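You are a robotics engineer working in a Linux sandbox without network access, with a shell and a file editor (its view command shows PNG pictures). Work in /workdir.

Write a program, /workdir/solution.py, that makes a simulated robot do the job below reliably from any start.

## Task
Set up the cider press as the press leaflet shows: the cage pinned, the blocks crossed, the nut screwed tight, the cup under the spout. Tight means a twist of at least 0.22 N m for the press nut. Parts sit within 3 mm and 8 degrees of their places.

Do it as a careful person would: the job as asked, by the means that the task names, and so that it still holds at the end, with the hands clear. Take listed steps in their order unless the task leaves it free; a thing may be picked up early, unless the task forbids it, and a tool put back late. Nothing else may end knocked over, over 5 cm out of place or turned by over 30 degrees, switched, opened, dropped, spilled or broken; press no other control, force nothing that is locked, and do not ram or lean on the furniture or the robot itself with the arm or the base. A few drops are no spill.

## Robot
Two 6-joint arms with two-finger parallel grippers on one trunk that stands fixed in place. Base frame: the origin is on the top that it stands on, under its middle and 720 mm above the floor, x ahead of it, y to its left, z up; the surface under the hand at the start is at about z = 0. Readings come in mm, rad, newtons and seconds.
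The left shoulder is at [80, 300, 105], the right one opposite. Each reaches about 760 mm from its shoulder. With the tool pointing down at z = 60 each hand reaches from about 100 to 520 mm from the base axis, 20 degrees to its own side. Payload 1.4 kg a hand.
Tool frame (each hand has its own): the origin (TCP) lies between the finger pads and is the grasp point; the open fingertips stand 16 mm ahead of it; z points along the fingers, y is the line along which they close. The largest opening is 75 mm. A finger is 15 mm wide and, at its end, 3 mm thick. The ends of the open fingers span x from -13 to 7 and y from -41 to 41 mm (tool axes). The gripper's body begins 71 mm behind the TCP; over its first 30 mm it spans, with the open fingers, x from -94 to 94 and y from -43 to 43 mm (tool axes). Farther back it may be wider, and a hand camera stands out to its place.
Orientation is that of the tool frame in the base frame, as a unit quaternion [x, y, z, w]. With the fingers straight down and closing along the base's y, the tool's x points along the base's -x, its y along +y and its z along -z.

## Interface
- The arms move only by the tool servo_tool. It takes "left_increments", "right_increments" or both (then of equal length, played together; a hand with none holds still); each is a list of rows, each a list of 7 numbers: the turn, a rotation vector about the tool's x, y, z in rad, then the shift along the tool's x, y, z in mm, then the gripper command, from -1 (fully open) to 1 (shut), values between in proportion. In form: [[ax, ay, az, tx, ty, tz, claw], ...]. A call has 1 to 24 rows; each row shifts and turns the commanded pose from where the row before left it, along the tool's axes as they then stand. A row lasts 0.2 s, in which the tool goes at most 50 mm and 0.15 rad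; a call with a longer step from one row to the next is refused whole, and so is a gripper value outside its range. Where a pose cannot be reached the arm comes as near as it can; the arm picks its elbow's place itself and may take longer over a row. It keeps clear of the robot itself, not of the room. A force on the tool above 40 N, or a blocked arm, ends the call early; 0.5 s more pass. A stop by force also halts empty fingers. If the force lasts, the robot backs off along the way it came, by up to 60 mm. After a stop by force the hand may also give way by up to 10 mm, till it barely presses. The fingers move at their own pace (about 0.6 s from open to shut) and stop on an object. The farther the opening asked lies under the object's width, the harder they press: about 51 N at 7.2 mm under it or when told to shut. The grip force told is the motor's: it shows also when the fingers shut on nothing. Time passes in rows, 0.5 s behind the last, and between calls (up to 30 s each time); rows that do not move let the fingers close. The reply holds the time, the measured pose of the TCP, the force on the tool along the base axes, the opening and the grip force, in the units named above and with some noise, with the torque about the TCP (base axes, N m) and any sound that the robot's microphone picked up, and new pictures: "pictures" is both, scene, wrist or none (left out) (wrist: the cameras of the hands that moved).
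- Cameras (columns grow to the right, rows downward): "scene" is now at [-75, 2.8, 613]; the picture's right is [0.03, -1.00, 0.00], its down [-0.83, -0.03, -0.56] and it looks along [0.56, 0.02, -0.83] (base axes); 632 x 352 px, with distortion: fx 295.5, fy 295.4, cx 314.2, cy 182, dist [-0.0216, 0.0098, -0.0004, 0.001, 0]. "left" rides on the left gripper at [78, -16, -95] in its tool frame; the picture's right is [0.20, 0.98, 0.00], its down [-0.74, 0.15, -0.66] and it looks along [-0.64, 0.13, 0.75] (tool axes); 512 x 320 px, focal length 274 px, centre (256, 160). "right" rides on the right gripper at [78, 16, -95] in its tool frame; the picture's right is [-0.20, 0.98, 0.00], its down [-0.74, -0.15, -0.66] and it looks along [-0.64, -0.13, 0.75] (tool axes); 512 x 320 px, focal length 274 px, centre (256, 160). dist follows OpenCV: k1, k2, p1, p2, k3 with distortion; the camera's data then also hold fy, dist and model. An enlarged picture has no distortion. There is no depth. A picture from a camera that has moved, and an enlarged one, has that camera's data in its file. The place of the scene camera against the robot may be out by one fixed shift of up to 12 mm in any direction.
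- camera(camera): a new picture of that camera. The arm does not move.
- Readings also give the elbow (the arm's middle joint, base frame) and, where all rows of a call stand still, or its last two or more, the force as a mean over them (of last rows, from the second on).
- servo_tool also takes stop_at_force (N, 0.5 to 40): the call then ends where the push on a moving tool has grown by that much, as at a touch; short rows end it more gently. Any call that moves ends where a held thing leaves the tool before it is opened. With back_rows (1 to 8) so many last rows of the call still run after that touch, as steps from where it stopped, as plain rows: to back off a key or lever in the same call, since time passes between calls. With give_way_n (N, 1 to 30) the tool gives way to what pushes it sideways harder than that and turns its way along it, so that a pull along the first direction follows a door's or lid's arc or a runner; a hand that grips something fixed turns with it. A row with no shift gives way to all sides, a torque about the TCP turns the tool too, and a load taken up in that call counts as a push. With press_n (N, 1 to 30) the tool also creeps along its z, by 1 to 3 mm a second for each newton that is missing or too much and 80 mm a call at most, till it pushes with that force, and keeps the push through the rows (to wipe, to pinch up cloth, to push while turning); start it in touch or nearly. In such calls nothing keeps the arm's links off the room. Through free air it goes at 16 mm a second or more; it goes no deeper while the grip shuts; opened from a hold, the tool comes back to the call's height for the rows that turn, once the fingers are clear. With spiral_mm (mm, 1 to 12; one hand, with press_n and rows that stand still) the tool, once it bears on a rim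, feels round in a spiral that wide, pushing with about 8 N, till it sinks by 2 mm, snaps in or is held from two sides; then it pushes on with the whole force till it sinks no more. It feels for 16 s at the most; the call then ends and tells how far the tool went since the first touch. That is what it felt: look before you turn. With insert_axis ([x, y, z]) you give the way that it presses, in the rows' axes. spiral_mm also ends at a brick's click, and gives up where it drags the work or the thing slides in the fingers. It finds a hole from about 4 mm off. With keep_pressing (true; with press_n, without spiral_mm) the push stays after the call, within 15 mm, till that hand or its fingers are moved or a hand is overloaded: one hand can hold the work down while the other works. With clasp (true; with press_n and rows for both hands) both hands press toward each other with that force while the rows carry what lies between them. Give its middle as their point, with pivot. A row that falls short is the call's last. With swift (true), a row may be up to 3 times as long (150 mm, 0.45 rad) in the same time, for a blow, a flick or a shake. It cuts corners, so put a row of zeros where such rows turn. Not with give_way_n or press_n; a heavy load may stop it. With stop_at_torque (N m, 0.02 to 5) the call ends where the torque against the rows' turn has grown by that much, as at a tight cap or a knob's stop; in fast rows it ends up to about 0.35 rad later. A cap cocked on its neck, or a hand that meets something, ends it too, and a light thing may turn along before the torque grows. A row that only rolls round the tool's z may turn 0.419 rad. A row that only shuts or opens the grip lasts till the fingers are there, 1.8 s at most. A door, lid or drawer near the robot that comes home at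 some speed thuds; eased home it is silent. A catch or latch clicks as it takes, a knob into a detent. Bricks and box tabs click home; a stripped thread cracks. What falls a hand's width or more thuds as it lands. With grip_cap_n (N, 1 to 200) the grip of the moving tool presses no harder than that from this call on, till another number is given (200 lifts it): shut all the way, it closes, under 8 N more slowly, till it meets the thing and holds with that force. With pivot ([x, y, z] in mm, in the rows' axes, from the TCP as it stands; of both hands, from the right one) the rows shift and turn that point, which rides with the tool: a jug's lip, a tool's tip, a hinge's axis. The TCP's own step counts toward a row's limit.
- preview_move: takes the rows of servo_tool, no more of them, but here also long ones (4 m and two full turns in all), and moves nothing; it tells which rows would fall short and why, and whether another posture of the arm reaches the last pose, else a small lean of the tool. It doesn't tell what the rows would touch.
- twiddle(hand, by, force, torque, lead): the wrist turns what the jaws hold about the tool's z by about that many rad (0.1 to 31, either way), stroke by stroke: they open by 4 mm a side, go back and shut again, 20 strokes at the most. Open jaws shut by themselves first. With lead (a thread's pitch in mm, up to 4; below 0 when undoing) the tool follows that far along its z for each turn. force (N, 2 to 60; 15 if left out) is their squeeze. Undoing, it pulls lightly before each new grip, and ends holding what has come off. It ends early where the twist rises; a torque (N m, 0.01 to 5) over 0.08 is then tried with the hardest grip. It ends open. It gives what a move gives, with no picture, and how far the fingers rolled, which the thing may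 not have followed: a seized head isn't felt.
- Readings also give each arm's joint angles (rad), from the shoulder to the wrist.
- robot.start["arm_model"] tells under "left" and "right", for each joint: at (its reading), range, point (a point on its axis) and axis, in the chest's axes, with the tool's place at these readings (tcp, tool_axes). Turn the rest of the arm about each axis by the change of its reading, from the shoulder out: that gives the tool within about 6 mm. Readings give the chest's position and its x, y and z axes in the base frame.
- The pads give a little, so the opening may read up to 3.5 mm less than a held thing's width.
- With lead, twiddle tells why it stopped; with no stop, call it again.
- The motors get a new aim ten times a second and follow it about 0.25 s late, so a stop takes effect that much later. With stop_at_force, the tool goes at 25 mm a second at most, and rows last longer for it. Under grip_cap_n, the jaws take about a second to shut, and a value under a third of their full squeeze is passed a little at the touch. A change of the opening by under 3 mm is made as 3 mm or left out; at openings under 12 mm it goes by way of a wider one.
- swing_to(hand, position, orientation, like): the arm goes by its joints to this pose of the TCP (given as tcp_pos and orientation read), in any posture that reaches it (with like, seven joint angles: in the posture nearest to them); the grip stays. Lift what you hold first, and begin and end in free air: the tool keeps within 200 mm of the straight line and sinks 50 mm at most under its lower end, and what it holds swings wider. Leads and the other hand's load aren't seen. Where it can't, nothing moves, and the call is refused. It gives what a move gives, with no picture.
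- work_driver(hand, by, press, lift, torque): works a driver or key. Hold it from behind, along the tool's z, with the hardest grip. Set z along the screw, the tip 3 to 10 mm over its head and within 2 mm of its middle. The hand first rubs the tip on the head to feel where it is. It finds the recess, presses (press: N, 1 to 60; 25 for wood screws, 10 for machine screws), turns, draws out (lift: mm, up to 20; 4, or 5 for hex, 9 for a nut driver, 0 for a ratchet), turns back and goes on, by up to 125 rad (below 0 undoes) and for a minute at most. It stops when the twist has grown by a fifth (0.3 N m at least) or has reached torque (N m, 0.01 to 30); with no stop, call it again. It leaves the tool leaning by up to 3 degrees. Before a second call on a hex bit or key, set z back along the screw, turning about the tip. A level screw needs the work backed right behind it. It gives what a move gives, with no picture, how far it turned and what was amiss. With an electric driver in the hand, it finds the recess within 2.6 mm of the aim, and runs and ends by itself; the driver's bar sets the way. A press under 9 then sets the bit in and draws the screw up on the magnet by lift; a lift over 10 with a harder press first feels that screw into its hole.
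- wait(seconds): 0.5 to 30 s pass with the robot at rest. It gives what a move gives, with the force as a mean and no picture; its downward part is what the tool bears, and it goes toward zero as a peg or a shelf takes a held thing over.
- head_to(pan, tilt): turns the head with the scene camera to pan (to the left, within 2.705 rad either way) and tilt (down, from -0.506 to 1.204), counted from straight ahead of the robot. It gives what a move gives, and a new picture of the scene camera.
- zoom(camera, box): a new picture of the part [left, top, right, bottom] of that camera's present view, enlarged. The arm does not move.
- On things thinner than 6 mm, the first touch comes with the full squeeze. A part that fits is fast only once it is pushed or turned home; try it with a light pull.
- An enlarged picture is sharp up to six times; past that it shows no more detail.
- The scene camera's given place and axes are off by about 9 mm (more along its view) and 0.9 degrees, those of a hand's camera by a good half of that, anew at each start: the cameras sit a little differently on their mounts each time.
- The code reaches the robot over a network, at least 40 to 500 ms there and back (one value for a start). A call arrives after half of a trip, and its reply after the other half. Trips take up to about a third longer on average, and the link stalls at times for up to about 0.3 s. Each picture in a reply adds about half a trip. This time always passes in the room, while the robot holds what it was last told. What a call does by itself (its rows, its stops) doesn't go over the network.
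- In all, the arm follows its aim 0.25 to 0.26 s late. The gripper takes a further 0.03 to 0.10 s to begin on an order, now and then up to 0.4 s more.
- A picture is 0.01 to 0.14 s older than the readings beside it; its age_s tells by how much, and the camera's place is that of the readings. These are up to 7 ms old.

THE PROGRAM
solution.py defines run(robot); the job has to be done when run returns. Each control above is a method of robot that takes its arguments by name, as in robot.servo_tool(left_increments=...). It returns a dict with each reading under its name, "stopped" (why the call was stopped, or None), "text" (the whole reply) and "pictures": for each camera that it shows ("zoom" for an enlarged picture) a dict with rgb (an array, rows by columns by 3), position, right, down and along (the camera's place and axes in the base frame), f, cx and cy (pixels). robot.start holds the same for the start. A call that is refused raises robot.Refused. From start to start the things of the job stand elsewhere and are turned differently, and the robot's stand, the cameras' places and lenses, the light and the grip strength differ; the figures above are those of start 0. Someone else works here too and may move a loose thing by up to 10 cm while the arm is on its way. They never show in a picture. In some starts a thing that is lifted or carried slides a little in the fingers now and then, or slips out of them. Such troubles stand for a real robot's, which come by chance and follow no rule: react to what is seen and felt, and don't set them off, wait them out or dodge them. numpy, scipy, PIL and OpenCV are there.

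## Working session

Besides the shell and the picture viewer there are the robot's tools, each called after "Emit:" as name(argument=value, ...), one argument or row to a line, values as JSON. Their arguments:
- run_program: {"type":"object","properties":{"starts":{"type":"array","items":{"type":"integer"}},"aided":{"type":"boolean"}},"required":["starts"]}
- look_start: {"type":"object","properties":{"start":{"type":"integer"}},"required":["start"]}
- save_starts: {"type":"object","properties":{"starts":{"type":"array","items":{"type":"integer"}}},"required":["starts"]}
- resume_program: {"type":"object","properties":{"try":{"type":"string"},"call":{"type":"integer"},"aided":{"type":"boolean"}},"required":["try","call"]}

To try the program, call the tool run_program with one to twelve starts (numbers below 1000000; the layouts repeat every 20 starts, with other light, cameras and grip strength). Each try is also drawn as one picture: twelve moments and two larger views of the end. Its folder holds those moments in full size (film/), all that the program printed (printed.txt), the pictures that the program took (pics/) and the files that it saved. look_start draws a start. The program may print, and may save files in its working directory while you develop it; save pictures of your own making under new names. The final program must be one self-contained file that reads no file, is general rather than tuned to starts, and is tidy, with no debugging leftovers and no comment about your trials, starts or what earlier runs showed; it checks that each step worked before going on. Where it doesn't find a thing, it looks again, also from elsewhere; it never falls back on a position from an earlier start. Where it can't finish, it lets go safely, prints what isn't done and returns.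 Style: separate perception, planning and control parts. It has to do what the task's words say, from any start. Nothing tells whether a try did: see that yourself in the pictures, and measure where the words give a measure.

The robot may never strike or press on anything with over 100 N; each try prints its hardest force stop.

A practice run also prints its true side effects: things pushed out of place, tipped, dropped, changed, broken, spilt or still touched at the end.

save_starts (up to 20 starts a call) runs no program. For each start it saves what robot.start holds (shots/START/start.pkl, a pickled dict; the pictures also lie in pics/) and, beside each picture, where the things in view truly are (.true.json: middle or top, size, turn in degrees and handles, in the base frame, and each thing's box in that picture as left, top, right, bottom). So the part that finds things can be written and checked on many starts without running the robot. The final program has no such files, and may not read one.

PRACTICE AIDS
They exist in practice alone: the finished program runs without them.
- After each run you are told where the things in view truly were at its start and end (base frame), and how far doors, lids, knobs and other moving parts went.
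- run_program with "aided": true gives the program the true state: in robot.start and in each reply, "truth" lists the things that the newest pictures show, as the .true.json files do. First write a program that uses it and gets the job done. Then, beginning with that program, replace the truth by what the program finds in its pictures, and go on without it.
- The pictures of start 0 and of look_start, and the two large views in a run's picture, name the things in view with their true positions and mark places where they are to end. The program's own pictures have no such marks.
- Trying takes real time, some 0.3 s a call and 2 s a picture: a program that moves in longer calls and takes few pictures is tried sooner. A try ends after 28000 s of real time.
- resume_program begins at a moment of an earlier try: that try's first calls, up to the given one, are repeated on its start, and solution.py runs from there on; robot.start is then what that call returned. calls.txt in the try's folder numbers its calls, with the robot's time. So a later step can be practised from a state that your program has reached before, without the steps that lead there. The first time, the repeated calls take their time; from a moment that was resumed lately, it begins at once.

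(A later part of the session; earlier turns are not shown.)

```bash
cd /workdir; cat src/i_skills.py
```

```text
# ======================================================================================
# Control: taking, putting and screwing, guided by the pictures
# ======================================================================================

SEATED_TWIST, MOST_TWIST = 0.25, 0.62  # N m; the readings hold up to about 0.2 of the joints' own friction
HUB_SQUEEZE = 46.0  # N; with this the pads slip round the nut's hub at about twice the twist that is asked


class Skills:
    def __init__(self, world, watcher, planner, arms):
        self.world, self.watcher, self.planner, self.arms = world, watcher, planner, arms
        self.origin = []  # the place on the table that the load came from, if it did
        self.source = (np.eye(4), False)  # the tool's pose when it took the load; whether that was a part of the press

    # ---- getting about

    def go(self, hand, q):
        other = next(h for h in SIDE if h != hand)
        for mover, goal in ((other, PARK), (hand, q)):
            if not self.planner.parked(mover) if goal is PARK else abs(self.world.joints(mover) - goal).max() > 0.01:
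                self.arms.travel(mover, self.planner.route(mover, goal, self.arms.load[mover]))

    def go_to(self, hand, T):
        q = inverse(hand, T)
        if joint_room(q) < 0:
            raise Trouble("a pose is out of reach")
        self.go(hand, q)

    def park(self):
        self.go("left", PARK)

    def unfold(self):
        """From the start, both arms go up and back, out of the head's view."""
        world, arms = self.world, self.arms
        for hand in SIDE:
            arms.follow(hand, [(shifted(world.read[hand], 70 * UP) @ pose(R=ry(-0.45)), FAST)])
            arms.travel(hand, [(world.joints(hand) + (PARK - world.joints(hand)) * n / 12, 1.0) for n in range(1, 13)])

    def withdraw(self, hand):
        """Takes a hand up from whatever it is at. A load that has hardly left its place stays there."""
        world, arms, thing = self.world, self.arms, self.arms.load[hand]
        if not self.planner.parked(hand):
            arms.relax(hand)
            if thing and arms.miss(hand, self.source[0], 1) < 9:
                arms.glide(hand, self.source[:1], SLOW)
                arms.release(hand, arms.width[hand] + RELEASE_ROOM)
                thing.fitted = self.source[1]
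            elif not thing and arms.claw[hand] == 1 and world.gap[hand] > 3:
                arms.move_fingers(hand, world.gap[hand] + 10)
            arms.travel(hand, [(raised(hand, world.joints(hand), height), 0.2) for height in (20, 40)])

    def back_off(self, hand, near):
        """Takes the fingers out by way of a near pose, to where the hand's camera sees what they have left."""
        hover = self.planner.hover_pose(hand, near, round(self.world.gap[hand]), self.planner.obstacles(hand))
        self.arms.glide(hand, [near, hover], 9)

    def look_from(self, hand, point, distance=330.0):
        """Brings a hand's camera to see a point and gives its picture; None if there is no such view."""
        q = self.planner.view(hand, np.array(point, float), distance)
        if q is not None:
            self.go(hand, q)
            return self.watcher.hand_picture(hand)

    def fail(self, hand, tool, why):
        """Gives up a move. The planner then prefers other poses of the tool, and the arm's place is checked anew."""
        self.planner.shunned.append((hand, tool))
        self.world.distrust(hand)
        raise Trouble(why)

    # ---- taking

    def grasp(self, hand, thing, grip, squeeze):
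        """Brings the open fingers round a thing, looking on the way, and shuts them."""
        world, arms, name = self.world, self.arms, thing.kind.name
        planned = world.pose(thing)

        def check_place():
            if thing.lost or norm((world.pose(thing) - planned)[:3, 3]) > 14:
                raise Trouble(f"the {name} is not where it was")

        if world.doubt(hand, inverse(hand, planned @ grip.tool)) > 4:
            if picture := self.look_from(hand, world.centre(thing), 260):
                self.watcher.observe(picture, [thing], most=8)
                check_place()
        wide = grip.opening(PICK_ROOM)
        arms.set_gap(hand, wide)
        self.go_to(hand, self.planner.hover_pose(hand, near_pose(world.pose(thing), grip), wide, self.planner.obstacles(hand)))
        self.watcher.look(hand, [thing])
        check_place()
        arms.glide(hand, [near_pose(world.pose(thing), grip)])
        shown = self.watcher.sees(hand, thing)
        check_place()
        T = world.pose(thing)
        if not shown:
            self.fail(hand, T @ grip.tool, f"the {name} does not show before the fingers")
        if self.planner.pick_site(thing, [10 * UP]).clearance(hand, grip, T) < -3.5:
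            raise Trouble(f"there is no room for the fingers at the {name}")
        arrived = arms.settle(hand, near_pose(T, grip), 2.0, 25)
        if not arrived or arms.glide(hand, [T @ grip.tool], SLOW, stop_at_force=TOUCH) or not arms.settle(hand, T @ grip.tool, 1.1):
            self.fail(hand, T @ grip.tool, f"the fingers did not get to the {name}")
        if not arms.shut(hand, grip, squeeze):
            self.fail(hand, T @ grip.tool, f"the fingers did not shut well on the {name}")

    def take(self, plan):
        world, arms, hand, thing = self.world, self.arms, plan.hand, plan.thing
        fitted = thing.fitted
        world.turn_frame(thing, plan.spin)
        self.grasp(hand, thing, plan.grip, CUP_SQUEEZE if thing.kind is CUP else FULL_SQUEEZE)
        self.origin, self.source = [] if fitted else [world.pose(thing)], (world.tool(hand), fitted)
        arms.take_load(hand, thing, plan.grip)
        way = [shifted(world.tool(hand), shift) for shift in reversed(plan.way)]
        if arms.glide(hand, way, 8, stop_at_force=30 if fitted else None) or norm((world.tool(hand) - way[-1])[:3, 3]) > 20:
            raise Trouble(f"the {thing.kind.name} does not come free")
        self.watcher.look(hand, [thing])

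    def drag(self, thing, hand, tool, shift):
        """Pulls a thing along the table, with a fingertip in its hole."""
        world, arms, planned = self.world, self.arms, self.world.centre(thing)
        arms.set_gap(hand, 0)
        self.go_to(hand, shifted(tool, 20 * UP))
        if not self.watcher.inspect(hand, thing) or norm(world.centre(thing) - planned) > 14:
            raise Trouble(f"the {thing.kind.name} is not where it was")
        tool = shifted(tool, world.centre(thing) - planned)
        arms.settle(hand, shifted(tool, 20 * UP), 1.0, 25)
        arms.glide(hand, [tool], SLOW)
        arms.settle(hand, tool, 0.8)
        first = world.tool(hand)
        arms.glide(hand, [shifted(first, -7 * UP), shifted(first, shift - 7 * UP)], SLOW, stop_at_force=TOUCH)
        T, gone = world.pose(thing), (world.tool(hand) - first)[:3, 3] * [1, 1, 0]
        world.turn_frame(thing, inv(T) @ (self.planner.slid(thing, gone) if norm(gone) > 35 else shifted(T, gone)))
        world.loosen(thing, 4, 0.15)
        self.back_off(hand, shifted(world.tool(hand), 30 * UP))
        if not self.watcher.inspect(hand, thing):
            raise Trouble(f"the {thing.kind.name} did not follow the finger")

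    # ---- putting

    def carrying(self, site, spin, shift):
        """The tool's pose that has the load at a site but for a shift, by the latest estimate."""
        return shifted(site.goal() @ spin, shift) @ self.arms.grip(site.thing.hand).tool

    def align(self, site, target, within, most):
        """Looks and corrects until the load is at a target, which moves with the estimate. Tells whether it got there."""
        thing, hand = site.thing, site.thing.hand
        for _ in range(3):
            self.watcher.inspect(hand, thing, site.landmarks)
            small = self.arms.miss(hand, target()) < within + 1.2
            if not self.arms.settle(hand, target(), within, most):
                return False
            if small:
                break
        return True

    def descend(self, site, spin, way, surely):
        """Carries the load along a way to a site. Gives the tool's poses at the points that it has reached."""
        hand, trail = site.thing.hand, []
        for n, shift in enumerate(way):
            target = functools.partial(self.carrying, site, spin, shift)
            precise = n > 0 and norm(shift[:2]) < 14 and (n < 2 or shift[2] < 17)
            if n > 0 and self.arms.glide(hand, [target()], SLOW, stop_at_force=TOUCH):
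                break
            if not self.align(site, target, 0.85 if precise else 1.6, 10 if n else 40):
                break
            if surely:
                self.check_load(site, site.goal() @ spin)
            trail.append(self.world.tool(hand))
        return trail

    def land(self, site, spin, exactly):
        """Sets the load on its ground. Pushed along there it would drag that too, so it is put right by small hops.
        Tells whether it is down."""
        world, arms, thing, hand = self.world, self.arms, site.thing, site.thing.hand
        target = functools.partial(self.carrying, site, spin, site.way[-1] * [1, 1, 0] + 0.3 * UP)
        arms.glide(hand, [target()], SLOW, stop_at_force=TOUCH)
        for n in range(3):
            arms.hand_over(hand)
            self.watcher.inspect(hand, thing, site.landmarks)
            if arms.above(hand, target()) > 1.6:
                arms.glide(hand, [shifted(world.tool(hand), -min(arms.above(hand, target()), 6) * UP)], SLOW, bear=False)
            if arms.above(hand, target()) > 3.2 or arms.miss(hand, target(), 0) > 7:
                return False
            if not exactly or arms.miss(hand, target(), 0) < 1.1 + 0.25 * n:
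                break
            level = shifted(target(), arms.above(hand, target()) * UP)
            arms.glide(hand, [shifted(world.tool(hand), 5 * UP), shifted(level, 5 * UP), level], CREEP)
        return True

    def lower(self, site, surely=True):
        """Brings the load down at a site. Where it meets something it backs out and tries again, aiming away from the side
        that it had strayed to. If it need not go surely to its place, it stays where it meets the ground."""
        world, arms, thing, hand = self.world, self.arms, site.thing, site.thing.hand
        index = site.best(hand, arms.grip(hand), -3.5)[1]
        if index is None:
            raise Trouble(f"the {thing.kind.name} cannot be put down as it is held")
        spin, way = site.spins[index], np.array(site.way)
        if arms.miss(hand, self.carrying(site, spin, way[0])) > 12:
            self.go_to(hand, self.carrying(site, spin, way[0]))
        for _ in range(3):
            world.loosen(thing, 1.0, 0.03)
            trail = self.descend(site, spin, way, surely)
            n = min(len(trail), len(way) - 1)
            if len(trail) == len(way) and (self.land(site, spin, surely and thing.kind not in GUIDED) or not surely):
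                return
            strayed = arms.offsets(hand, self.carrying(site, spin, site.way[n])).mean(0)[:2]
            if n > 0 and norm(strayed) < 4:
                way[n - 1:n + 1, :2] -= 0.6 * strayed.clip(-2, 2)
            world.jolt(0.5, 0.005)
            arms.relax(hand)
            arms.glide(hand, trail[::-1], 8)
        self.fail(hand, self.carrying(site, spin, 0 * UP), f"the {thing.kind.name} does not go into its place")

    def check_load(self, site, T):
        thing, hand = site.thing, site.thing.hand
        for mark in site.landmarks:
            if mark.lost or (mark.kind is PRESS and mark.misses > 1):
                raise Trouble(f"the {mark.kind.name} is not where it was")
        if thing.misses > 3 or site.clearance(hand, self.arms.grip(hand), T) < -4.5:
            raise Trouble(f"the {thing.kind.name} has slid in the fingers")

    def let_go(self, site):
        world, arms, thing, hand = self.world, self.arms, site.thing, site.thing.hand
        grip, T = arms.grip(hand), world.pose(thing)
        arms.release(hand, site.opening(hand, grip, T))
        thing.fitted = bool(site.landmarks) and thing.kind is not CUP
        self.back_off(hand, near_pose(T, grip))
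        for neighbour in site.landmarks[1:]:
            world.loosen(neighbour, 0.6)
        return self.watcher.inspect(hand, thing, site.landmarks)

    def put(self, site, surely=True):
        """Puts the load down at a site. Tells whether it shows there afterwards."""
        self.lower(site, surely)
        return self.let_go(site)

    def set_down(self, thing):
        """Puts the load back where it came from, or else on a free spot."""
        site = self.planner.aside(thing, self.arms.grip(thing.hand), self.origin)
        self.origin = []
        if not site:
            raise Trouble(f"there is no spot for the {thing.kind.name}")
        self.put(site, surely=False)

    # ---- screwing

    def note_turn(self, nut, angle, doubt):
        """Takes in that the nut has been turned clockwise."""
        nut.turns += angle / (2 * np.pi)
        self.world.turn_frame(nut, pose([0, 0, -PITCH * angle / (2 * np.pi)], rz(-angle)))
        self.world.loosen(nut, 0.2 + 0.06 * angle, [0.005, 0.005, doubt])
        self.world.jolt(0.4, 0.01)

    def stir(self, nut, angle, landmarks):
        """Runs the loose nut down its thread: one fingertip goes round and pushes a wing."""
        world, arms, (hand, R) = self.world, self.arms, self.planner.stir(nut)
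        arms.set_gap(hand, 0)
        self.go_to(hand, shifted(stirring(world.pose(nut), R, heading(world.pose(nut)) + np.pi / 2), 28 * UP))
        self.find_nut(hand, nut, landmarks)
        T = world.pose(nut)
        circle = [shifted(stirring(T, R, heading(T) + np.pi / 2 - a), -UP * PITCH * a / (2 * np.pi))
                  for a in np.linspace(0, angle + 1.3, round(6 * angle) + 8)]
        arms.settle(hand, shifted(circle[0], 28 * UP), 1.5, 90)
        if arms.glide(hand, circle[:1], SLOW, stop_at_force=TOUCH) or not arms.settle(hand, circle[0], 1.5):
            raise Trouble("the fingertip did not get between the nut's wings")
        self.note_turn(nut, angle, 0.3)
        if arms.glide(hand, circle[1:] + circle[-2:-5:-1], 9):
            raise Trouble("the fingertip was stopped on its way round")
        self.back_off(hand, shifted(circle[-4], 26 * UP))
        self.find_nut(hand, nut, landmarks)

    def stroke(self, nut, landmarks):
        """Turns the nut by its hub as far as the arm goes. Where the twist rises it goes on slowly, until the nut stays
        behind while the pads slip round it. Tells whether it is tight."""
        world, arms, (hand, grip, spin, angle) = self.world, self.arms, self.planner.stroke(nut)
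        world.turn_frame(nut, spin)
        self.grasp(hand, nut, grip, HUB_SQUEEZE)
        first, twists = world.tool(hand), [0.0]

        def turned():
            return -wrap(heading(world.tool(hand) @ inv(first)) + angle / 2) + angle / 2

        def turn(by, pace, **options):
            axis, T = pose(world.pose(nut)[:3, 3]), world.tool(hand)
            arc = [axis @ pose([0, 0, -PITCH * a / (2 * np.pi)], rz(-a)) @ inv(axis) @ T for a in np.linspace(0, by, round(8 * by) + 2)]
            return arms.glide(hand, arc[1:], pace, **options)

        if turn(angle, TURNING, stop_at_torque=SEATED_TWIST) or arms.twist(hand) > SEATED_TWIST:
            while len(twists) < 15 and twists[-1] < MOST_TWIST and turned() < angle + 0.05:
                turn(0.03, SLOW)
                twists.append(arms.twist(hand))
        self.note_turn(nut, turned(), 0.05)
        unslipped = heading(world.pose(nut))
        arms.move_fingers(hand, grip.opening(PICK_ROOM))
        self.back_off(hand, shifted(world.tool(hand), 28 * UP))
        shown = self.find_nut(hand, nut, landmarks)
        slip = wrap(2 * (heading(world.pose(nut)) - unslipped)) / 2
        return max(twists) > MOST_TWIST or (shown and max(twists) > 0.3 and 0.16 < slip < 0.7)

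    def find_nut(self, hand, nut, landmarks):
        """Looks how the nut stands after it has been turned. Tells whether it shows."""
        pictures = [self.watcher.hand_picture(hand), self.watcher.scene_picture(self.world.centre(nut), 65)]
        self.watcher.find_turn(nut, pictures)
        return any([nut in self.watcher.observe(picture, [*landmarks, nut]) for picture in pictures])
```

```bash
cd /workdir; cat src/j_job.py
```

```text
# ======================================================================================
# The job
# ======================================================================================

MOST_TRIES, MOST_TROUBLES, MOST_NUT_MOVES = 7, 16, 24


class Job:
    def __init__(self, robot):
        self.world = World(robot.start)
        self.watcher, self.planner, self.arms = Watcher(robot, self.world), Planner(self.world), Arms(robot, self.world)
        self.skills = Skills(self.world, self.watcher, self.planner, self.arms)
        self.steps, self.tight = leaflet_steps(), False

    # ---- finding things

    def begin(self):
        """Finds the things with the head; then each hand's camera looks at them, which ties the arms to the head."""
        world, watcher = self.world, self.watcher
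        for hand in SIDE:
            watcher.calibrate(Picture(self.arms.readings["pictures"][hand], hand))
        self.skills.unfold()
        watcher.aim_head()
        watcher.survey()
        for hand in SIDE:
            own = [world.centre(t) for t in world.of_kind(*PARTS) if (world.centre(t)[1] > 0) == (hand == "left")]
            views = [(np.median(own, axis=0), 370)] if own else []
            for point, distance in views + [(world.centre(press), 330) for press in world.of_kind(PRESS)]:
                picture = self.skills.look_from(hand, point, distance)
                if picture:
                    watcher.calibrate(picture)
                    watcher.observe(picture, most=10)
        self.look_round(PRESS, *PARTS)

    def look_round(self, *kinds):
        """While things of these kinds are missing, the hands look wherever the head does not see."""
        watcher, tried = self.watcher, []
        while set(kinds) & set(watcher.missing()) and len(tried) < 12:
            spots = np.array([p for p in watcher.unseen if all(norm(p - other) > 90 for other in tried)])
            if not len(spots):
                return
            point = spots[(np.linalg.norm(spots[:, None] - spots, axis=-1) < 110).sum(1).argmax()]
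            tried.append(point)
            if picture := self.skills.look_from("left" if point[1] > 0 else "right", point):
                watcher.observe(picture)
                watcher.search(picture, (point[:2] - 150, point[:2] + 150))

    def look_for(self, kind):
        """Looks for things of a kind on the table, and also on the press if one has fallen."""
        self.skills.park()
        self.watcher.survey()
        for press in self.world.of_kind(PRESS) if kind in self.watcher.fallen and kind in self.watcher.missing() else ():
            self.watcher.search_fall(self.world.centre(press))
        self.look_round(kind)

    def look_again(self, kind):
        """Looks for the things of a kind, doubting those that did not show very well, and at each loose one from near by."""
        for thing in self.loose(kind):
            thing.doubted = thing.evidence < SURE_FIND
        self.look_for(kind)
        for thing in self.loose(kind):
            centre = self.world.centre(thing)
            if picture := self.skills.look_from("left" if centre[1] > 0 else "right", centre, 280):
                self.watcher.observe(picture, [thing])

    def review(self):
        """With the arms out of the way, looks closely at the press and at all that is in place."""
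        world, press = self.world, self.press()
        self.skills.park()
        if cup := self.occupant(self.steps[-1]):
            world.loosen(cup, 2.0)
            self.watcher.zoom_on(world.centre(cup) + [20, 0, 0], 60, [press, cup])
        self.watcher.zoom_on(apply(world.pose(press), [-30, 0, 110]), 130, [press, *filter(None, map(self.occupant, self.steps))])
        for step in self.steps:
            thing = self.occupant(step)
            if thing and not thing.seated and step.kind not in (PIN, NUT):
                off, lean = abs(self.height(thing) - step.place[2, 3]), tilt(world.pose(thing))
                if off < 2.8 and lean < 0.05 or (step.kind is CUP and off < 6 and lean < 0.1):
                    world.seat(thing, press, step.place[2, 3])

    # ---- what is where

    def press(self):
        if not self.world.of_kind(PRESS):
            raise Trouble("the press is not found")
        return self.world.of_kind(PRESS)[0]

    def height(self, thing):
        return (inv(self.world.pose(self.press())) @ self.world.pose(thing))[2, 3]

    def goal(self, step):
        """A part's place. The second half and the pins go by the eyes that are there."""
        world, T = self.world, self.world.pose(self.press()) @ step.place
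        if step.kind is HIGH_HALF and (low := self.occupant(self.steps[0])):
            return pose([*(0.7 * world.pose(low) + 0.3 * T)[:2, 3], T[2, 3]], rz(heading(world.pose(low)) + np.pi))
        if step.kind is PIN and all(halves := self.halves()):
            eyes = [apply(world.pose(half), [side * step.place[0, 3], 0, 56]) for half, side in zip(halves, (1, -1))]
            return pose([*(0.35 * eyes[0] + 0.65 * eyes[1])[:2], T[2, 3]], T[:3, :3])
        return T

    def occupant(self, step):
        """The thing that is at a step's place, well or badly; None if there is none."""
        goal = self.world.pose(self.press()) @ step.place
        for thing in self.world.of_kind(step.kind):
            sideways, upward, angle = step.misfit(self.world.pose(thing), goal)
            if not (thing.lost or thing.hand) and sideways < 16 and -14 < upward < 32 and angle < 0.6:
                return thing

    def halves(self):
        return [self.occupant(step) for step in self.steps if step.kind in HALVES]

    def loose(self, kind):
        placed = [self.occupant(step) for step in self.steps if step.kind is kind]
        return [thing for thing in self.world.of_kind(kind) if not thing.lost and thing not in placed]

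    def in_place(self, step):
        """Tells whether a step is done. A part that has just been put down is held to closer limits than the task's."""
        thing = self.occupant(step)
        if not thing or step.kind is NUT:
            return bool(thing) and self.tight and abs(self.height(thing) - NUT_SEAT) < 3
        sideways, upward, angle = step.misfit(self.world.pose(thing), self.goal(step))
        share = 0.95 if step.kind in GUIDED or self.covers(step) else np.clip(0.45 + 0.15 * step.tries, 0.8 * step.passed, 0.95)
        fits = sideways < (5 if step.kind in GUIDED else 3 * share) and abs(upward) < 3 + 2 * step.passed and angle < 0.14 * share
        step.passed |= fits
        return fits

    def covers(self, step):
        """The steps whose parts lie on top of this one's, the highest first."""
        return [other for other in reversed(self.steps) if other.lies_on(step) and self.occupant(other)]

    def locked(self, step):
        """The pins hold the cage, and the nut holds the stack."""
        holders = [s for s in self.steps if s.kind is (PIN if step.kind in HALVES else NUT if step.kind in STACKED else None)]
        return bool(holders) and all(map(self.occupant, holders))

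    def next_step(self):
        """The first step that is not done. A part that lies about right is left so once its tries are spent."""
        for step in self.steps:
            if not (self.in_place(step) or self.locked(step) or (step.tries == MOST_TRIES and self.occupant(step))):
                return step

    def way(self, step):
        """The shifts by which a part comes to its place. A lid has to pass both the spindle and the cage."""
        goal, aside = self.goal(step), np.zeros(3)
        if step.kind is LID and all(halves := self.halves()):
            aside[:2] = 0.5 * np.mean([(self.world.pose(half) - goal)[:2, 3] for half in halves], axis=0)
        return step.way @ goal[:3, :3].T + aside

    def landmarks(self, step):
        """The press, and the parts that a step's part has to fit between."""
        kinds = HALVES + (LID,) if step.kind is LID else HALVES if step.kind in HALVES + (PIN,) else ()
        return [self.press(), *filter(None, (self.occupant(s) for s in self.steps if s.kind in kinds and s is not step))]

    def site(self, step, thing, way=None, turned=None):
        return Site(self.planner, thing, lambda: self.goal(step), self.way(step) if way is None else way, RELEASE_ROOM,
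                    turned or step.spins, self.landmarks(step))

    # ---- doing a step

    def plan(self, step):
        """The best way to bring a part to a step's place. One that lies on the press comes first."""
        world, planner, there = self.world, self.planner, self.occupant(step)
        picks = [planner.pick_site(there, self.way(step))] if there else map(planner.pick_site, self.loose(step.kind))
        axis, plans = world.pose(self.press())[:2, 3], []
        for pick in picks:
            place = self.site(step, pick.thing)
            plans.append(planner.transfer(pick, place) or (not upright(pick.goal()) and planner.turning_round(pick, place)))
        return min(filter(None, plans), default=None,
                   key=lambda plan: plan.cost - 10 * (norm(world.centre(plan.thing)[:2] - axis) < 105))

    def pull_near(self, kind):
        for thing in self.loose(kind) if kind in (PLATE, WASHER) else ():
            if how := self.planner.drag(thing):
                self.skills.drag(thing, *how)

    def dare_more(self, _):
        self.planner.least_room = SCANT_ROOM

    def make_room(self):
        """Parts that lie so near the press that it would bar the hand once it is built up are moved away first."""
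        world, planner, press = self.world, self.planner, self.world.pose(self.press())
        for kind, step in {step.kind: step for step in self.steps[2:]}.items():
            ahead = [s.kind.shape.solids.at(press @ s.place) for s in self.steps[:self.steps.index(step)]]
            for thing in self.loose(kind):
                if norm((world.centre(thing) - press[:3, 3])[:2]) < 290 and not planner.taking(planner.pick_site(thing, ahead=ahead), 3.5):
                    if plan := planner.transfer(planner.pick_site(thing), self.site(step, thing), ahead):
                        self.skills.take(plan)
                        self.skills.put(planner.spot_site(thing, plan.spot, RELEASE_ROOM), surely=False)

    def bring(self, step):
        """Takes a part, anew from a spot on the table if no one grip will do, and puts it in its place."""
        skills = self.skills
        for _ in range(4):
            self.planner.least_room = USUAL_ROOM
            plan = self.plan(step)
            for remedy in (self.look_again, self.pull_near, self.dare_more, self.pull_near):
                if not plan:
                    remedy(step.kind)
                    plan = self.plan(step)
            if not plan:
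                raise Trouble(f"no {step.kind.name} is found within reach")
            skills.take(plan)
            if plan.spot is None:
                return skills.put(self.site(step, plan.thing))
            skills.put(self.planner.spot_site(plan.thing, plan.spot, RELEASE_ROOM), surely=False)
        raise Trouble(f"no grip on the {step.kind.name} suits its place")

    def take_up(self, thing, way):
        plan = self.planner.taking(self.planner.pick_site(thing, way))
        if not plan:
            raise Trouble(f"the fingers cannot get at the {thing.kind.name}")
        self.skills.take(plan)

    def adjust(self, step, thing):
        """Lifts a part a little and puts it right."""
        self.take_up(thing, [3 * UP])
        return self.skills.put(self.site(step, thing, [3 * UP], [step.nearest_spin(self.world.pose(thing), self.goal(step))]))

    def screw(self, step, nut):
        """Runs the nut down till about a turn is left, and does the rest in a grip, which does not push the press."""
        def turns_left():
            return (min(self.height(nut), THREAD_START - PITCH * nut.turns) - NUT_SEAT) / PITCH

        self.watcher.find_turn(nut, [self.watcher.scene_picture(self.world.centre(nut), 65)])
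        for _ in range(MOST_NUT_MOVES):
            if turns_left() > 1.5:
                self.skills.stir(nut, 2 * np.pi * min(turns_left() - 0.85, 3.0), self.landmarks(step))
            elif self.skills.stroke(nut, self.landmarks(step)):
                self.tight = True
                return
        raise Trouble("the nut does not seat")

    def do(self, step):
        thing = self.occupant(step)
        sideways, upward, angle = step.misfit(self.world.pose(thing), self.goal(step)) if thing else (np.inf,) * 3
        if step.kind is NUT and thing and (thing.turns or (sideways < 3 and upward < 3 and angle < 0.12)):
            return self.screw(step, thing)
        for other in self.covers(step):
            if cover := self.occupant(other):
                other.passed = False
                self.take_up(cover, self.way(other))
                self.skills.set_down(cover)
        near = sideways < 8 and abs(upward) < 3 and step.kind not in (PIN, NUT)
        if not (self.adjust(step, thing) if near else self.bring(step)):
            raise Trouble(f"{step.name} does not show in its place")

    def recover(self):
        """Gets the hands free and clear, and looks at everything anew."""
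        world, skills, watcher = self.world, self.skills, self.watcher
        for hand in SIDE:
            skills.withdraw(hand)
            if self.arms.load[hand]:
                skills.set_down(self.arms.load[hand])
        skills.park()
        world.jolt(1.0, 0.02)
        for thing in [thing for thing in world.things if thing.fallen]:
            world.things.remove(thing)
            watcher.fallen.add(thing.kind)
            watcher.search_fall(world.centre(thing))
        watcher.survey()

    def advance(self):
        """Does the first step that is not done. Tells whether there is more to do."""
        if not self.world.of_kind(PRESS):
            self.look_for(PRESS)
        self.review()
        step = self.next_step()
        if not step or step.tries == MOST_TRIES:
            return False
        if step is self.steps[0]:
            self.make_room()
        if step.tries in (2, 4) and not self.occupant(step):
            self.look_again(step.kind)
        step.tries, step.passed = step.tries + 1, False
        self.do(step)
        return True

    def leave(self):
        """Lets go of whatever is still held, as low as the hand gets, and takes the hands clear."""
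        for hand in SIDE:
            if self.arms.load[hand]:
                thing = self.arms.load[hand]
                drop = apply(self.world.pose(thing), thing.shape.hull)[:, 2].min()
                self.arms.glide(hand, [shifted(self.world.tool(hand), -drop * UP)], SLOW, stop_at_force=8)
                self.arms.release(hand, self.arms.width[hand] + PICK_ROOM)
                self.skills.withdraw(hand)
        self.skills.park()

    def report(self):
        found = self.world.of_kind(PRESS)
        left = [step.name for step in self.steps if not (found and self.in_place(step))]
        print("Not done: " + ", ".join(left) + "." if left else "The press is set up.")

    def run(self):
        action, troubles = self.begin, 0
        while action and troubles < MOST_TROUBLES:
            try:
                action = None if action() is False else self.advance
            except Trouble as trouble:
                print(f"Trouble: {trouble}.")
                action, troubles = self.recover, troubles + 1
        try:
            self.leave()
        except Trouble as trouble:
            print(f"Trouble: {trouble}.")
        self.report()


def run(robot):
    Job(robot).run()
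```

```bash
cd /workdir; cat src/h_control.py; cat src/f_watch.py
```

```text
# ======================================================================================
# Control: moving the arms and the fingers
# ======================================================================================

FAST, CARRY, TURNING, STEADY, SLOW, CREEP = 44.0, 32.0, 26.0, 12.0, 5.0, 1.8  # mm a row; 330 mm count as one rad
MOST_ROWS = 24
TOUCH, CUP_SQUEEZE, FULL_SQUEEZE = 18.0, 18.0, 200.0  # N
MOST_STRAIN = 13.0  # mm; friction alone holds the tool back by less
PAD_CORNERS = PAD + np.array([[20, 0, 0], [-20, 0, 0], [0, 25, 0], [0, -25, 0]])


def row_time(A, B, pace):
    twist = twist_between(A, B)
    return max(norm(twist[:3]), 330 * norm(twist[3:])) / pace


def paced(start, legs):
    """Poses a row apart, through legs (pose, pace), starting and ending gently. Also gives the legs left over."""
    poses, times = [start], [0.0]
    while legs and times[-1] < MOST_ROWS - 6:
        T, pace = legs[0]
        time, left = row_time(poses[-1], T, pace), MOST_ROWS - 4 - times[-1]
        poses.append(T if time <= left else moved(poses[-1], twist_between(poses[-1], T) * left / time))
        times.append(times[-1] + min(time, left) + 1e-9)
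        legs = legs[1:] if time <= left else legs
    ramp = min(2.5, times[-1] / 2)
    middles = np.arange(math.ceil(times[-1] + ramp + 0.2)) + 0.5
    speeds = np.minimum(np.minimum(middles, middles[::-1]), max(ramp, 0.5))
    at = np.interp(np.cumsum(speeds) / speeds.sum() * times[-1], times, np.arange(len(times))).clip(max=len(times) - 1 - 1e-9)
    return [moved(poses[int(a)], twist_between(poses[int(a)], poses[int(a) + 1]) * (a % 1)) for a in at], legs


class Arms:
    def __init__(self, robot, world):
        self.robot, self.world, self.readings = robot, world, robot.start
        self.claw = {hand: -1.0 for hand in SIDE}
        self.load = {hand: None for hand in SIDE}
        self.width = {hand: 0.0 for hand in SIDE}
        self.borne = {hand: (0.0, PAD) for hand in SIDE}  # the weight that the command allows for, and where it hangs
        self.aim = dict(world.read)  # where the tool would be if nothing had held it back since it went through free air
        self.short = False  # the last call ended at a row that the arm could not reach

    def play(self, hand, poses, bear=True, **options):
        """Sends the arm from the first pose through the others, one a row. Tells whether it was stopped."""
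        thing, first = self.load[hand], braced(hand, poses[0], *self.borne[hand])
        middle = apply(self.world.filter.value[thing], thing.shape.centre) if thing else PAD
        self.borne[hand] = (thing.kind.weight if thing and bear else 0.0, middle)
        self.aim[hand] = self.aim[hand] @ inv(poses[0]) @ poses[-1]
        poses = [first] + [braced(hand, T, *self.borne[hand]) for T in poses[1:]]
        twists = [twist_between(A, B) for A, B in zip(poses, poses[1:])]
        rows = [[*map(float, twist[3:]), *map(float, twist[:3]), self.claw[hand]] for twist in twists]
        try:
            self.readings = self.robot.servo_tool(**{hand + "_increments": rows}, **options)
        except self.robot.Refused as refusal:
            raise Trouble(f"a move was refused ({refusal})")
        self.world.take(self.readings)
        width, stopped, self.short = self.width[hand], self.readings["stopped"] or "", "out of reach" in self.readings["text"]
        if stopped or self.short:
            self.aim[hand] = self.world.read[hand]
        if thing and ("left the tool" in stopped or self.world.gap[hand] < max(width - 7, width / 2)):
            self.unload(hand)
            thing.fallen = True
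            raise Trouble(f"the {thing.kind.name} slipped out of the fingers")
        return bool(stopped)

    def follow(self, hand, legs, **options):
        """Moves the tool through legs (pose as the arm reads it, pace). Tells whether it was stopped."""
        poses = [self.world.read[hand]]
        while legs:
            start = poses[-1]
            poses, legs = paced(start, legs)
            if self.play(hand, [start] + poses, **options):
                return True
            if self.short:
                break
        return False

    def travel(self, hand, route):
        top, world = CARRY if self.load[hand] else FAST, self.world
        legs = [(forward(hand, world.joints_to_read(hand, q).clip(JOINT_LOW + 0.04, JOINT_HIGH - 0.04)),
                 np.clip(top * room, STEADY, top)) for q, room in route]
        stopped = self.follow(hand, legs)
        self.aim[hand] = world.read[hand]
        if stopped or (legs and norm((world.read[hand] - legs[-1][0])[:3, 3]) > 30):
            raise Trouble("the arm was stopped on its way")

    def strain(self, hand):
        """How far the tool is held back, sideways or downward."""
        return norm(np.minimum((self.aim[hand] - self.world.read[hand])[:3, 3], [np.inf, np.inf, 0]))

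    def relax(self, hand):
        """Takes back what the arm presses against something."""
        if self.strain(hand) > MOST_STRAIN / 2:
            self.play(hand, [self.aim[hand]] + paced(self.aim[hand], [(self.world.read[hand], STEADY)])[0])
            self.aim[hand] = self.world.read[hand]

    def glide(self, hand, poses, pace=STEADY, **options):
        """Moves the tool straight through true poses. Tells whether it was stopped."""
        return self.follow(hand, [(self.world.pose_to_read(hand, T), pace) for T in poses], **options)

    def offsets(self, hand, T):
        """How the corners of the load, or else of the pads, are shifted from where this tool pose has them."""
        thing = self.load[hand]
        points = apply(self.world.filter.value[thing], thing.shape.hull) if thing else PAD_CORNERS
        return apply(self.world.tool(hand), points) - apply(T, points)

    def miss(self, hand, T, height=0.5):
        """The usual size of those shifts; height counts by the given share."""
        return math.sqrt(((self.offsets(hand, T) * [1, 1, height]) ** 2).sum(1).mean())

    def above(self, hand, T):
        return self.offsets(hand, T)[:, 2].mean()

    def settle(self, hand, T, within, most=9.0):
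        """The joints are soft, so what is left of a move is made up for; in all by `most`, in case something is in
        the way. Tells whether the tool has about got there."""
        for n in range(4):
            tool = self.world.tool(hand)
            better = moved(tool, twist_between(tool, T) * (0.75 if n else 1.0))
            most -= math.sqrt((self.offsets(hand, better).clip([-np.inf, -np.inf, 0]) ** 2).sum(1).mean())
            if self.miss(hand, T) <= within + 0.15 * n or most < 0 or self.strain(hand) > MOST_STRAIN:
                break
            self.glide(hand, [better], SLOW)
        return self.miss(hand, T) < within + 2

    def twist(self, hand):
        """The twist that the hand reads against turning clockwise, about the upright through its pads."""
        lever = self.world.read[hand][:3, :3] @ PAD / 1000
        return (self.readings[hand + "_wrist_torque"] - np.cross(lever, self.readings[hand + "_ft_force"]))[2]

    def set_gap(self, hand, gap):
        self.claw[hand] = float(np.clip(1 - gap / 37.5, -1, 1))

    def move_fingers(self, hand, gap, **options):
        self.set_gap(hand, gap)
        self.play(hand, [self.world.read[hand]] * 2, **options)

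    def shut(self, hand, grip, squeeze):
        """Shuts the fingers. Tells whether they stop as far apart as the grip has it."""
        self.move_fingers(hand, 0, grip_cap_n=squeeze)
        return -5 < self.world.gap[hand] - grip.width < 3.5

    def take_load(self, hand, thing, grip):
        self.world.attach(thing, hand, grip.tool)
        self.load[hand], self.width[hand] = thing, grip.width

    def grip(self, hand):
        """How the hand holds its load now."""
        return Grip(inv(self.world.filter.value[self.load[hand]]), self.width[hand])

    def unload(self, hand):
        self.world.detach(self.load[hand])
        self.load[hand] = None

    def hand_over(self, hand):
        """Lets the ground take over the load's weight."""
        if self.borne[hand][0]:
            self.play(hand, [self.world.read[hand]] * 3, bear=False)

    def release(self, hand, gap):
        self.hand_over(hand)
        self.unload(hand)
        self.move_fingers(hand, gap)


# ======================================================================================
# Perception: taking pictures, following known things and finding missing ones
# ======================================================================================

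TABLE = ((60, -580), (660, 580))
SPOTS = np.array([[x, y, 15.0] for x in range(100, 600, 40) for y in range(-540, 541, 40)])
MODEL_ERROR = {LEAFLET: 3.0, CAGE_BOARD: 1.2, BLOCK_BOARD: 2.5, CUP: 0.4}
GOOD_MATCH = 0.42
LIKELY_FIND, FAIR_FIND, GOOD_FIND, SURE_FIND = 0.48, 0.56, 0.64, 0.7


class Watcher:
    def __init__(self, robot, world):
        self.robot, self.world = robot, world
        self.scene = robot.start["pictures"]["scene"]
        self.unseen, self.fallen = SPOTS, set()

    # ---- pictures

    def aim_head(self):
        self.scene = self.robot.head_to(pan=0.0, tilt=1.0)["pictures"]["scene"]

    def zoom(self, middle, half_width):
        height, width = self.scene["rgb"].shape[:2]
        half = np.array([1, height / width]) * min(half_width, width / 2)
        middle = np.clip(middle, half, [width, height] - half)
        return self.robot.zoom(camera="scene", box=[float(v) for v in (*(middle - half), *(middle + half))])["pictures"]["zoom"]

    def scene_picture(self, point, radius):
        """An enlarged view of a ball round a point."""
        view = Picture(self.scene, "scene")
        middle, depth = view.project(self.world.eye(view), point)
        return Picture(self.zoom(middle, max(1.8 * radius * view.f / depth, view.width / 12)), "scene")

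    def table_picture(self):
        height, width = self.scene["rgb"].shape[:2]
        middle, f = np.array([width, height]) / 2, self.scene["f"]
        spots = [(u * wide, v) for v, wide in ((-0.3, 0.85), (0.13, 1)) for u in (-0.68, 0.68, 0)]
        return merged_picture([self.zoom(middle, width / 2)] + [self.zoom(middle + f * np.array(s), 0.44 * f) for s in spots])

    def hand_picture(self, hand):
        picture = Picture(self.robot.camera(camera=hand)["pictures"][hand], hand)
        self.world.take_picture(picture)
        return picture

    def robot_blockers(self, picture):
        world, own = self.world, picture.camera
        if own == "scene":
            return [(world.robot_solids(), 2 + max(world.doubt(hand) for hand in SIDE) / 2)]
        return [(fingers_shape(world.gap[own]).solids.at(world.tool(own)), 1.5),
                (world.robot_solids([hand for hand in SIDE if hand != own]), 6)]

    # ---- following known things

    def calibrate(self, picture):
        """The fingers in a hand's own picture tell how the camera sits on the hand."""
        world, hand = self.world, picture.camera
        eye, tool = world.eye(picture), world.tool(hand)
        terms = [((hand, "mount"), -adjoint(inv(tool) @ eye))]
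        fit = Fit(fingers_shape(world.gap[hand]), tool, picture, eye, world.filter.spread(terms) + variances(0.3, 0.002))
        if fit.match > GOOD_MATCH:
            world.measure(terms, fit, picture, 0.3)

    def observe(self, picture, focus=(), most=5):
        """Corrects the estimate by a picture. Returns the things that it clearly shows; marks those that it lacks."""
        world, robot = self.world, self.robot_blockers(picture)
        eye, size = world.eye(picture), {}
        for thing in (thing for thing in world.things if not thing.lost):
            pixels, depth = picture.project(eye, apply(world.pose(thing), thing.shape.skin[::5]))
            inside = pixels[picture.holds(pixels) & (depth > 20)]
            if len(inside) > 2 and thing.kind is not LEAFLET:
                size[thing] = np.ptp(inside, axis=0).sum() / (4 if thing.kind in BOARDS else 1)
        others = sorted((thing for thing in size if thing not in focus and size[thing] > 45), key=lambda t: -size[t])
        chosen = others[:max(most - len(focus), 2)] + [thing for thing in focus if thing in size]
        self.register(picture, [thing for thing in size if not thing.hand], robot)
        for thing in sorted(chosen, key=lambda t: (t in focus and not t.fitted, -size[t])):
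            thing.shown = self.follow(thing, picture, robot + self.neighbours(thing, size), thing in focus)
        return [thing for thing in chosen if thing.shown]

    def neighbours(self, thing, things):
        return [(Solids.joined([self.world.solids(t) for t in things if t is not thing and not t.lost] + [STAND]), -0.3)]

    def register(self, picture, things, blockers):
        """Where the eye's place is still in doubt, all things in view are first matched as one."""
        world, eye = self.world, self.world.eye(picture)
        if not things:
            return
        anchor = min(things, key=lambda thing: norm(world.centre(thing) - apply(eye, [0, 0, 200])))
        T, terms = world.pose(anchor), world.seen_terms(anchor, picture)
        cov = world.filter.spread(terms)
        if np.trace(about(-anchor.shape.centre, cov)[:3, :3]) > 7 ** 2:
            group = Group([(thing.shape, inv(T) @ world.pose(thing)) for thing in things])
            fit = Fit(group, T, picture, eye, cov, blockers)
            if fit.match > 0.25:
                world.measure(terms, fit, picture, 1.5)

    def leeways(self, thing, picture):
        """How far off a part may be sought, as (shift, turn). A held one is not where other things' edges would mislead."""
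        if not thing.hand:
            return [(4, None)]
        hemmed = self.world.solids(thing).gap_to(self.neighbours(thing, self.world.things)[0][0], 8) < 6
        return [] if hemmed or (picture.camera == "scene" and thing.shown) else [(3, 0.12), (8, 0.3)]

    def follow(self, thing, picture, blockers, closely):
        """Fits one thing; one that is watched closely is also sought a little way off. Tells whether it shows."""
        world = self.world
        if thing.kind in PARTS:
            world.loosen(thing, 0.15)
        T, eye, terms = world.pose(thing), world.eye(picture), world.seen_terms(thing, picture)
        cov = world.filter.spread(terms) + world.slack(thing, 0.5)
        fit = Fit(thing.shape, T, picture, eye, cov, blockers)
        samples = fit.samples
        if len(samples) < 16:
            return False
        share = len(samples) / samples.in_view * samples.framed
        for wider in self.leeways(thing, picture) if closely and thing.kind in PARTS and share > 0.2 else ():
            if fit.match < 0.62:
                again = Fit(thing.shape, T, picture, eye, cov + world.slack(thing, *wider), blockers)
                if again.match > max(fit.match + 0.1 + 0.05 * thing.fitted, 0.5):
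                    thing.seated = False
                    world.loosen(thing, *wider)
                    fit = again
        if thing.kind.colour and not (thing.hand or thing.fitted or thing.kind.colour(*fit.samples.tint(picture))):
            fit.match *= 0.65
        thing.share = share
        if share > 0.3 and fit.match < 0.25:
            thing.misses += 1
            if thing.kind in PARTS and not (thing.hand or thing.turns):
                thing.lost |= share > 0.4 and (fit.match < 0.15 or not thing.fitted)
        if fit.match < GOOD_MATCH - 0.08 * (thing.kind not in PARTS) or (not closely and len(samples) < 30 and share < 0.6):
            return False
        world.measure(terms, fit, picture, MODEL_ERROR.get(thing.kind, 0.25))
        thing.misses = 0
        if closely and share > 0.65:
            self.count_staves(thing, picture, blockers)
        return True

    def count_staves(self, thing, picture, blockers):
        """A cage half looks much the same when it is turned by a stave; its eyes tell which is right."""
        if thing.kind in HALVES and picture.camera == "scene":
            world, T, eye = self.world, self.world.pose(thing), self.world.eye(picture)
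            fits = [Fit(thing.shape, T @ pose(R=rz(n * np.pi / 9)), picture, eye, world.slack(thing, 1.5), blockers, shifts=False)
                    for n in (0, 1, -1)]
            scores = [fit.match + 0.2 * mark_shows(thing.kind, fit.pose, picture, eye, blockers) for fit in fits]
            if max(scores) > scores[0] + 0.05:
                world.turn_frame(thing, inv(T) @ fits[np.argmax(scores)].pose)
                world.loosen(thing, 1.5)

    def look(self, hand, focus=()):
        return self.observe(self.hand_picture(hand), focus)

    def zoom_on(self, point, radius, focus=()):
        return self.observe(self.scene_picture(point, radius), focus)

    def sees(self, hand, thing):
        """Tells whether a hand's camera shows a thing where it is believed to be. If the arm's place is well known,
        the head's camera may stand in."""
        return thing in self.look(hand, [thing]) or (
            self.world.doubt(hand) < 2.5 and thing in self.zoom_on(self.world.centre(thing), thing.shape.radius + 25, [thing]))

    def inspect(self, hand, thing, landmarks=()):
        """Looks at a thing from two sides, with a hand and with the head. Tells whether either shows it."""
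        focus = [*landmarks, thing]
        return thing in self.look(hand, focus) + self.zoom_on(self.world.centre(thing), thing.shape.radius + 25, focus)

    def find_turn(self, thing, pictures):
        """Finds how a thing with two folds has been turned about its axis. A picture counts by how much of it it shows."""
        world, T, cov = self.world, self.world.pose(thing), variances([1.5, 1.5, 2], [0.02, 0.02, 0.12])
        fits, votes = [], []
        for picture in pictures:
            blockers = self.robot_blockers(picture) + self.neighbours(thing, world.things)
            fits.append([Fit(thing.shape, T @ pose(R=rz(a)), picture, world.eye(picture), cov, blockers, shifts=False)
                         for a in np.arange(16) * np.pi / 16])
            scores, shares = np.array([(fit.score, fit.seen * fit.samples.framed) for fit in fits[-1]]).T
            votes.append((scores - np.average(scores, weights=shares + 1e-6)) * shares)
        angle = np.sum(votes, axis=0).argmax()
        best = fits[np.argmax(votes, axis=0)[angle]][angle]
        if best.match > GOOD_MATCH and best.seen * best.samples.framed > 0.3:
            world.turn_frame(thing, pose(R=rz(heading(inv(T) @ best.pose))))
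            world.loosen(thing, 0.2, [0, 0, 0.06])

    # ---- finding missing things

    def missing(self):
        return [kind for kind in KINDS if sum(not thing.doubted for thing in self.world.of_kind(kind)) < kind.count]

    def survey(self):
        """Checks all known things in a picture of the whole table and searches it for the others."""
        world, picture = self.world, self.table_picture()
        world.things = [thing for thing in world.things if thing.fitted or not thing.lost]
        for thing in world.things:
            thing.lost, thing.share = False, 0.0
        shown = self.observe(picture, world.things)
        gone = [thing for thing in world.of_kind(*PARTS) if thing.lost or (thing.share > 0.4 and not thing.fitted)]
        gone += [press for press in world.of_kind(PRESS) if press.misses > 2]
        gone = [thing for thing in gone if not (thing in shown or thing.hand)]
        self.fallen |= {thing.kind for thing in gone if thing.fitted}
        world.things = [thing for thing in world.things if thing not in gone]
        self.unseen = SPOTS
        self.search(picture, TABLE)

    def search_fall(self, point):
        """Looks round a place over which something has fallen; by the press it may lie on top of other things."""
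        by_press = any(norm((self.world.pose(press)[:3, 3] - point)[:2]) < 170 for press in self.world.of_kind(PRESS))
        self.search(self.scene_picture(point * [1, 1, 0] + 50 * UP, 140), (point[:2] - 150, point[:2] + 150),
                    (0, 50, 110, 155) if by_press else (0,))

    def search(self, picture, box, floors=(0,)):
        world, eye, robot = self.world, self.world.eye(picture), self.robot_blockers(picture)
        finder = Finder(picture, eye, box, robot + [(world.solids(thing), -0.3) for thing in world.things
                                                    if thing.kind not in BOARDS], floors)
        found = []
        for kinds, least, tilted in ((KINDS[:-2], GOOD_FIND, False), (KINDS, LIKELY_FIND, True)):
            for kind in kinds:
                while kind in self.missing() and (thing := self.find(finder, kind, least, tilted)):
                    found.append(thing)
        for thing in sorted(found, key=lambda t: t.kind in PARTS):
            if len(floors) == 1 or all(norm((world.centre(thing) - world.pose(p)[:3, 3])[:2]) > 110 for p in world.of_kind(PRESS)):
                world.rest(thing)
        spots = self.unseen
        covered = ~picture.holds(picture.project(eye, spots)[0], 25) | ((spots[:, :2] < box[0]) | (spots[:, :2] > box[1])).any(1)
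        for solids, margin in finder.blockers:
            covered |= solids.hide(spots, eye[:3, 3], margin + 10)
        taken = Solids.joined([STAND] + [world.solids(thing) for thing in world.of_kind(PRESS, LEAFLET)]).top_under(spots) > 0
        self.unseen = spots[covered & ~taken]

    def find(self, finder, kind, least, tilted):
        """Adds one more thing of a kind if the picture has one; if all are there, in place of a doubted one."""
        world, picture, known = self.world, finder.picture, self.world.of_kind(kind)
        fit = finder.best(kind, [world.centre(thing) for thing in known], tilted or kind in self.fallen, kind in self.fallen)
        rival = min(known, key=lambda thing: (not thing.doubted, thing.evidence)) if len(known) == kind.count else None
        if fit.evidence < least or (rival and fit.evidence < max(rival.evidence + 0.05, FAIR_FIND)):
            return None
        if rival:
            world.things.remove(rival)
        if kind in HALVES and not world.of_kind(*HALVES):
            kind = max(HALVES, key=lambda half: finder.mark(half, fit.pose))
        thing = world.add(kind, world.eye(picture) @ inv(finder.eye) @ fit.pose)
        thing.evidence, thing.doubted = fit.evidence, kind in PARTS and fit.evidence < FAIR_FIND
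        fit.drive = fit.drive - fit.information @ fit.twist
        world.measure(world.seen_terms(thing, picture), fit, picture, MODEL_ERROR.get(kind, 0.25))
        self.count_staves(thing, picture, finder.blockers)
        if kind not in BOARDS:
            finder.explain(kind.shape.solids.at(finder.eye @ inv(world.eye(picture)) @ world.pose(thing)))
        return thing
```

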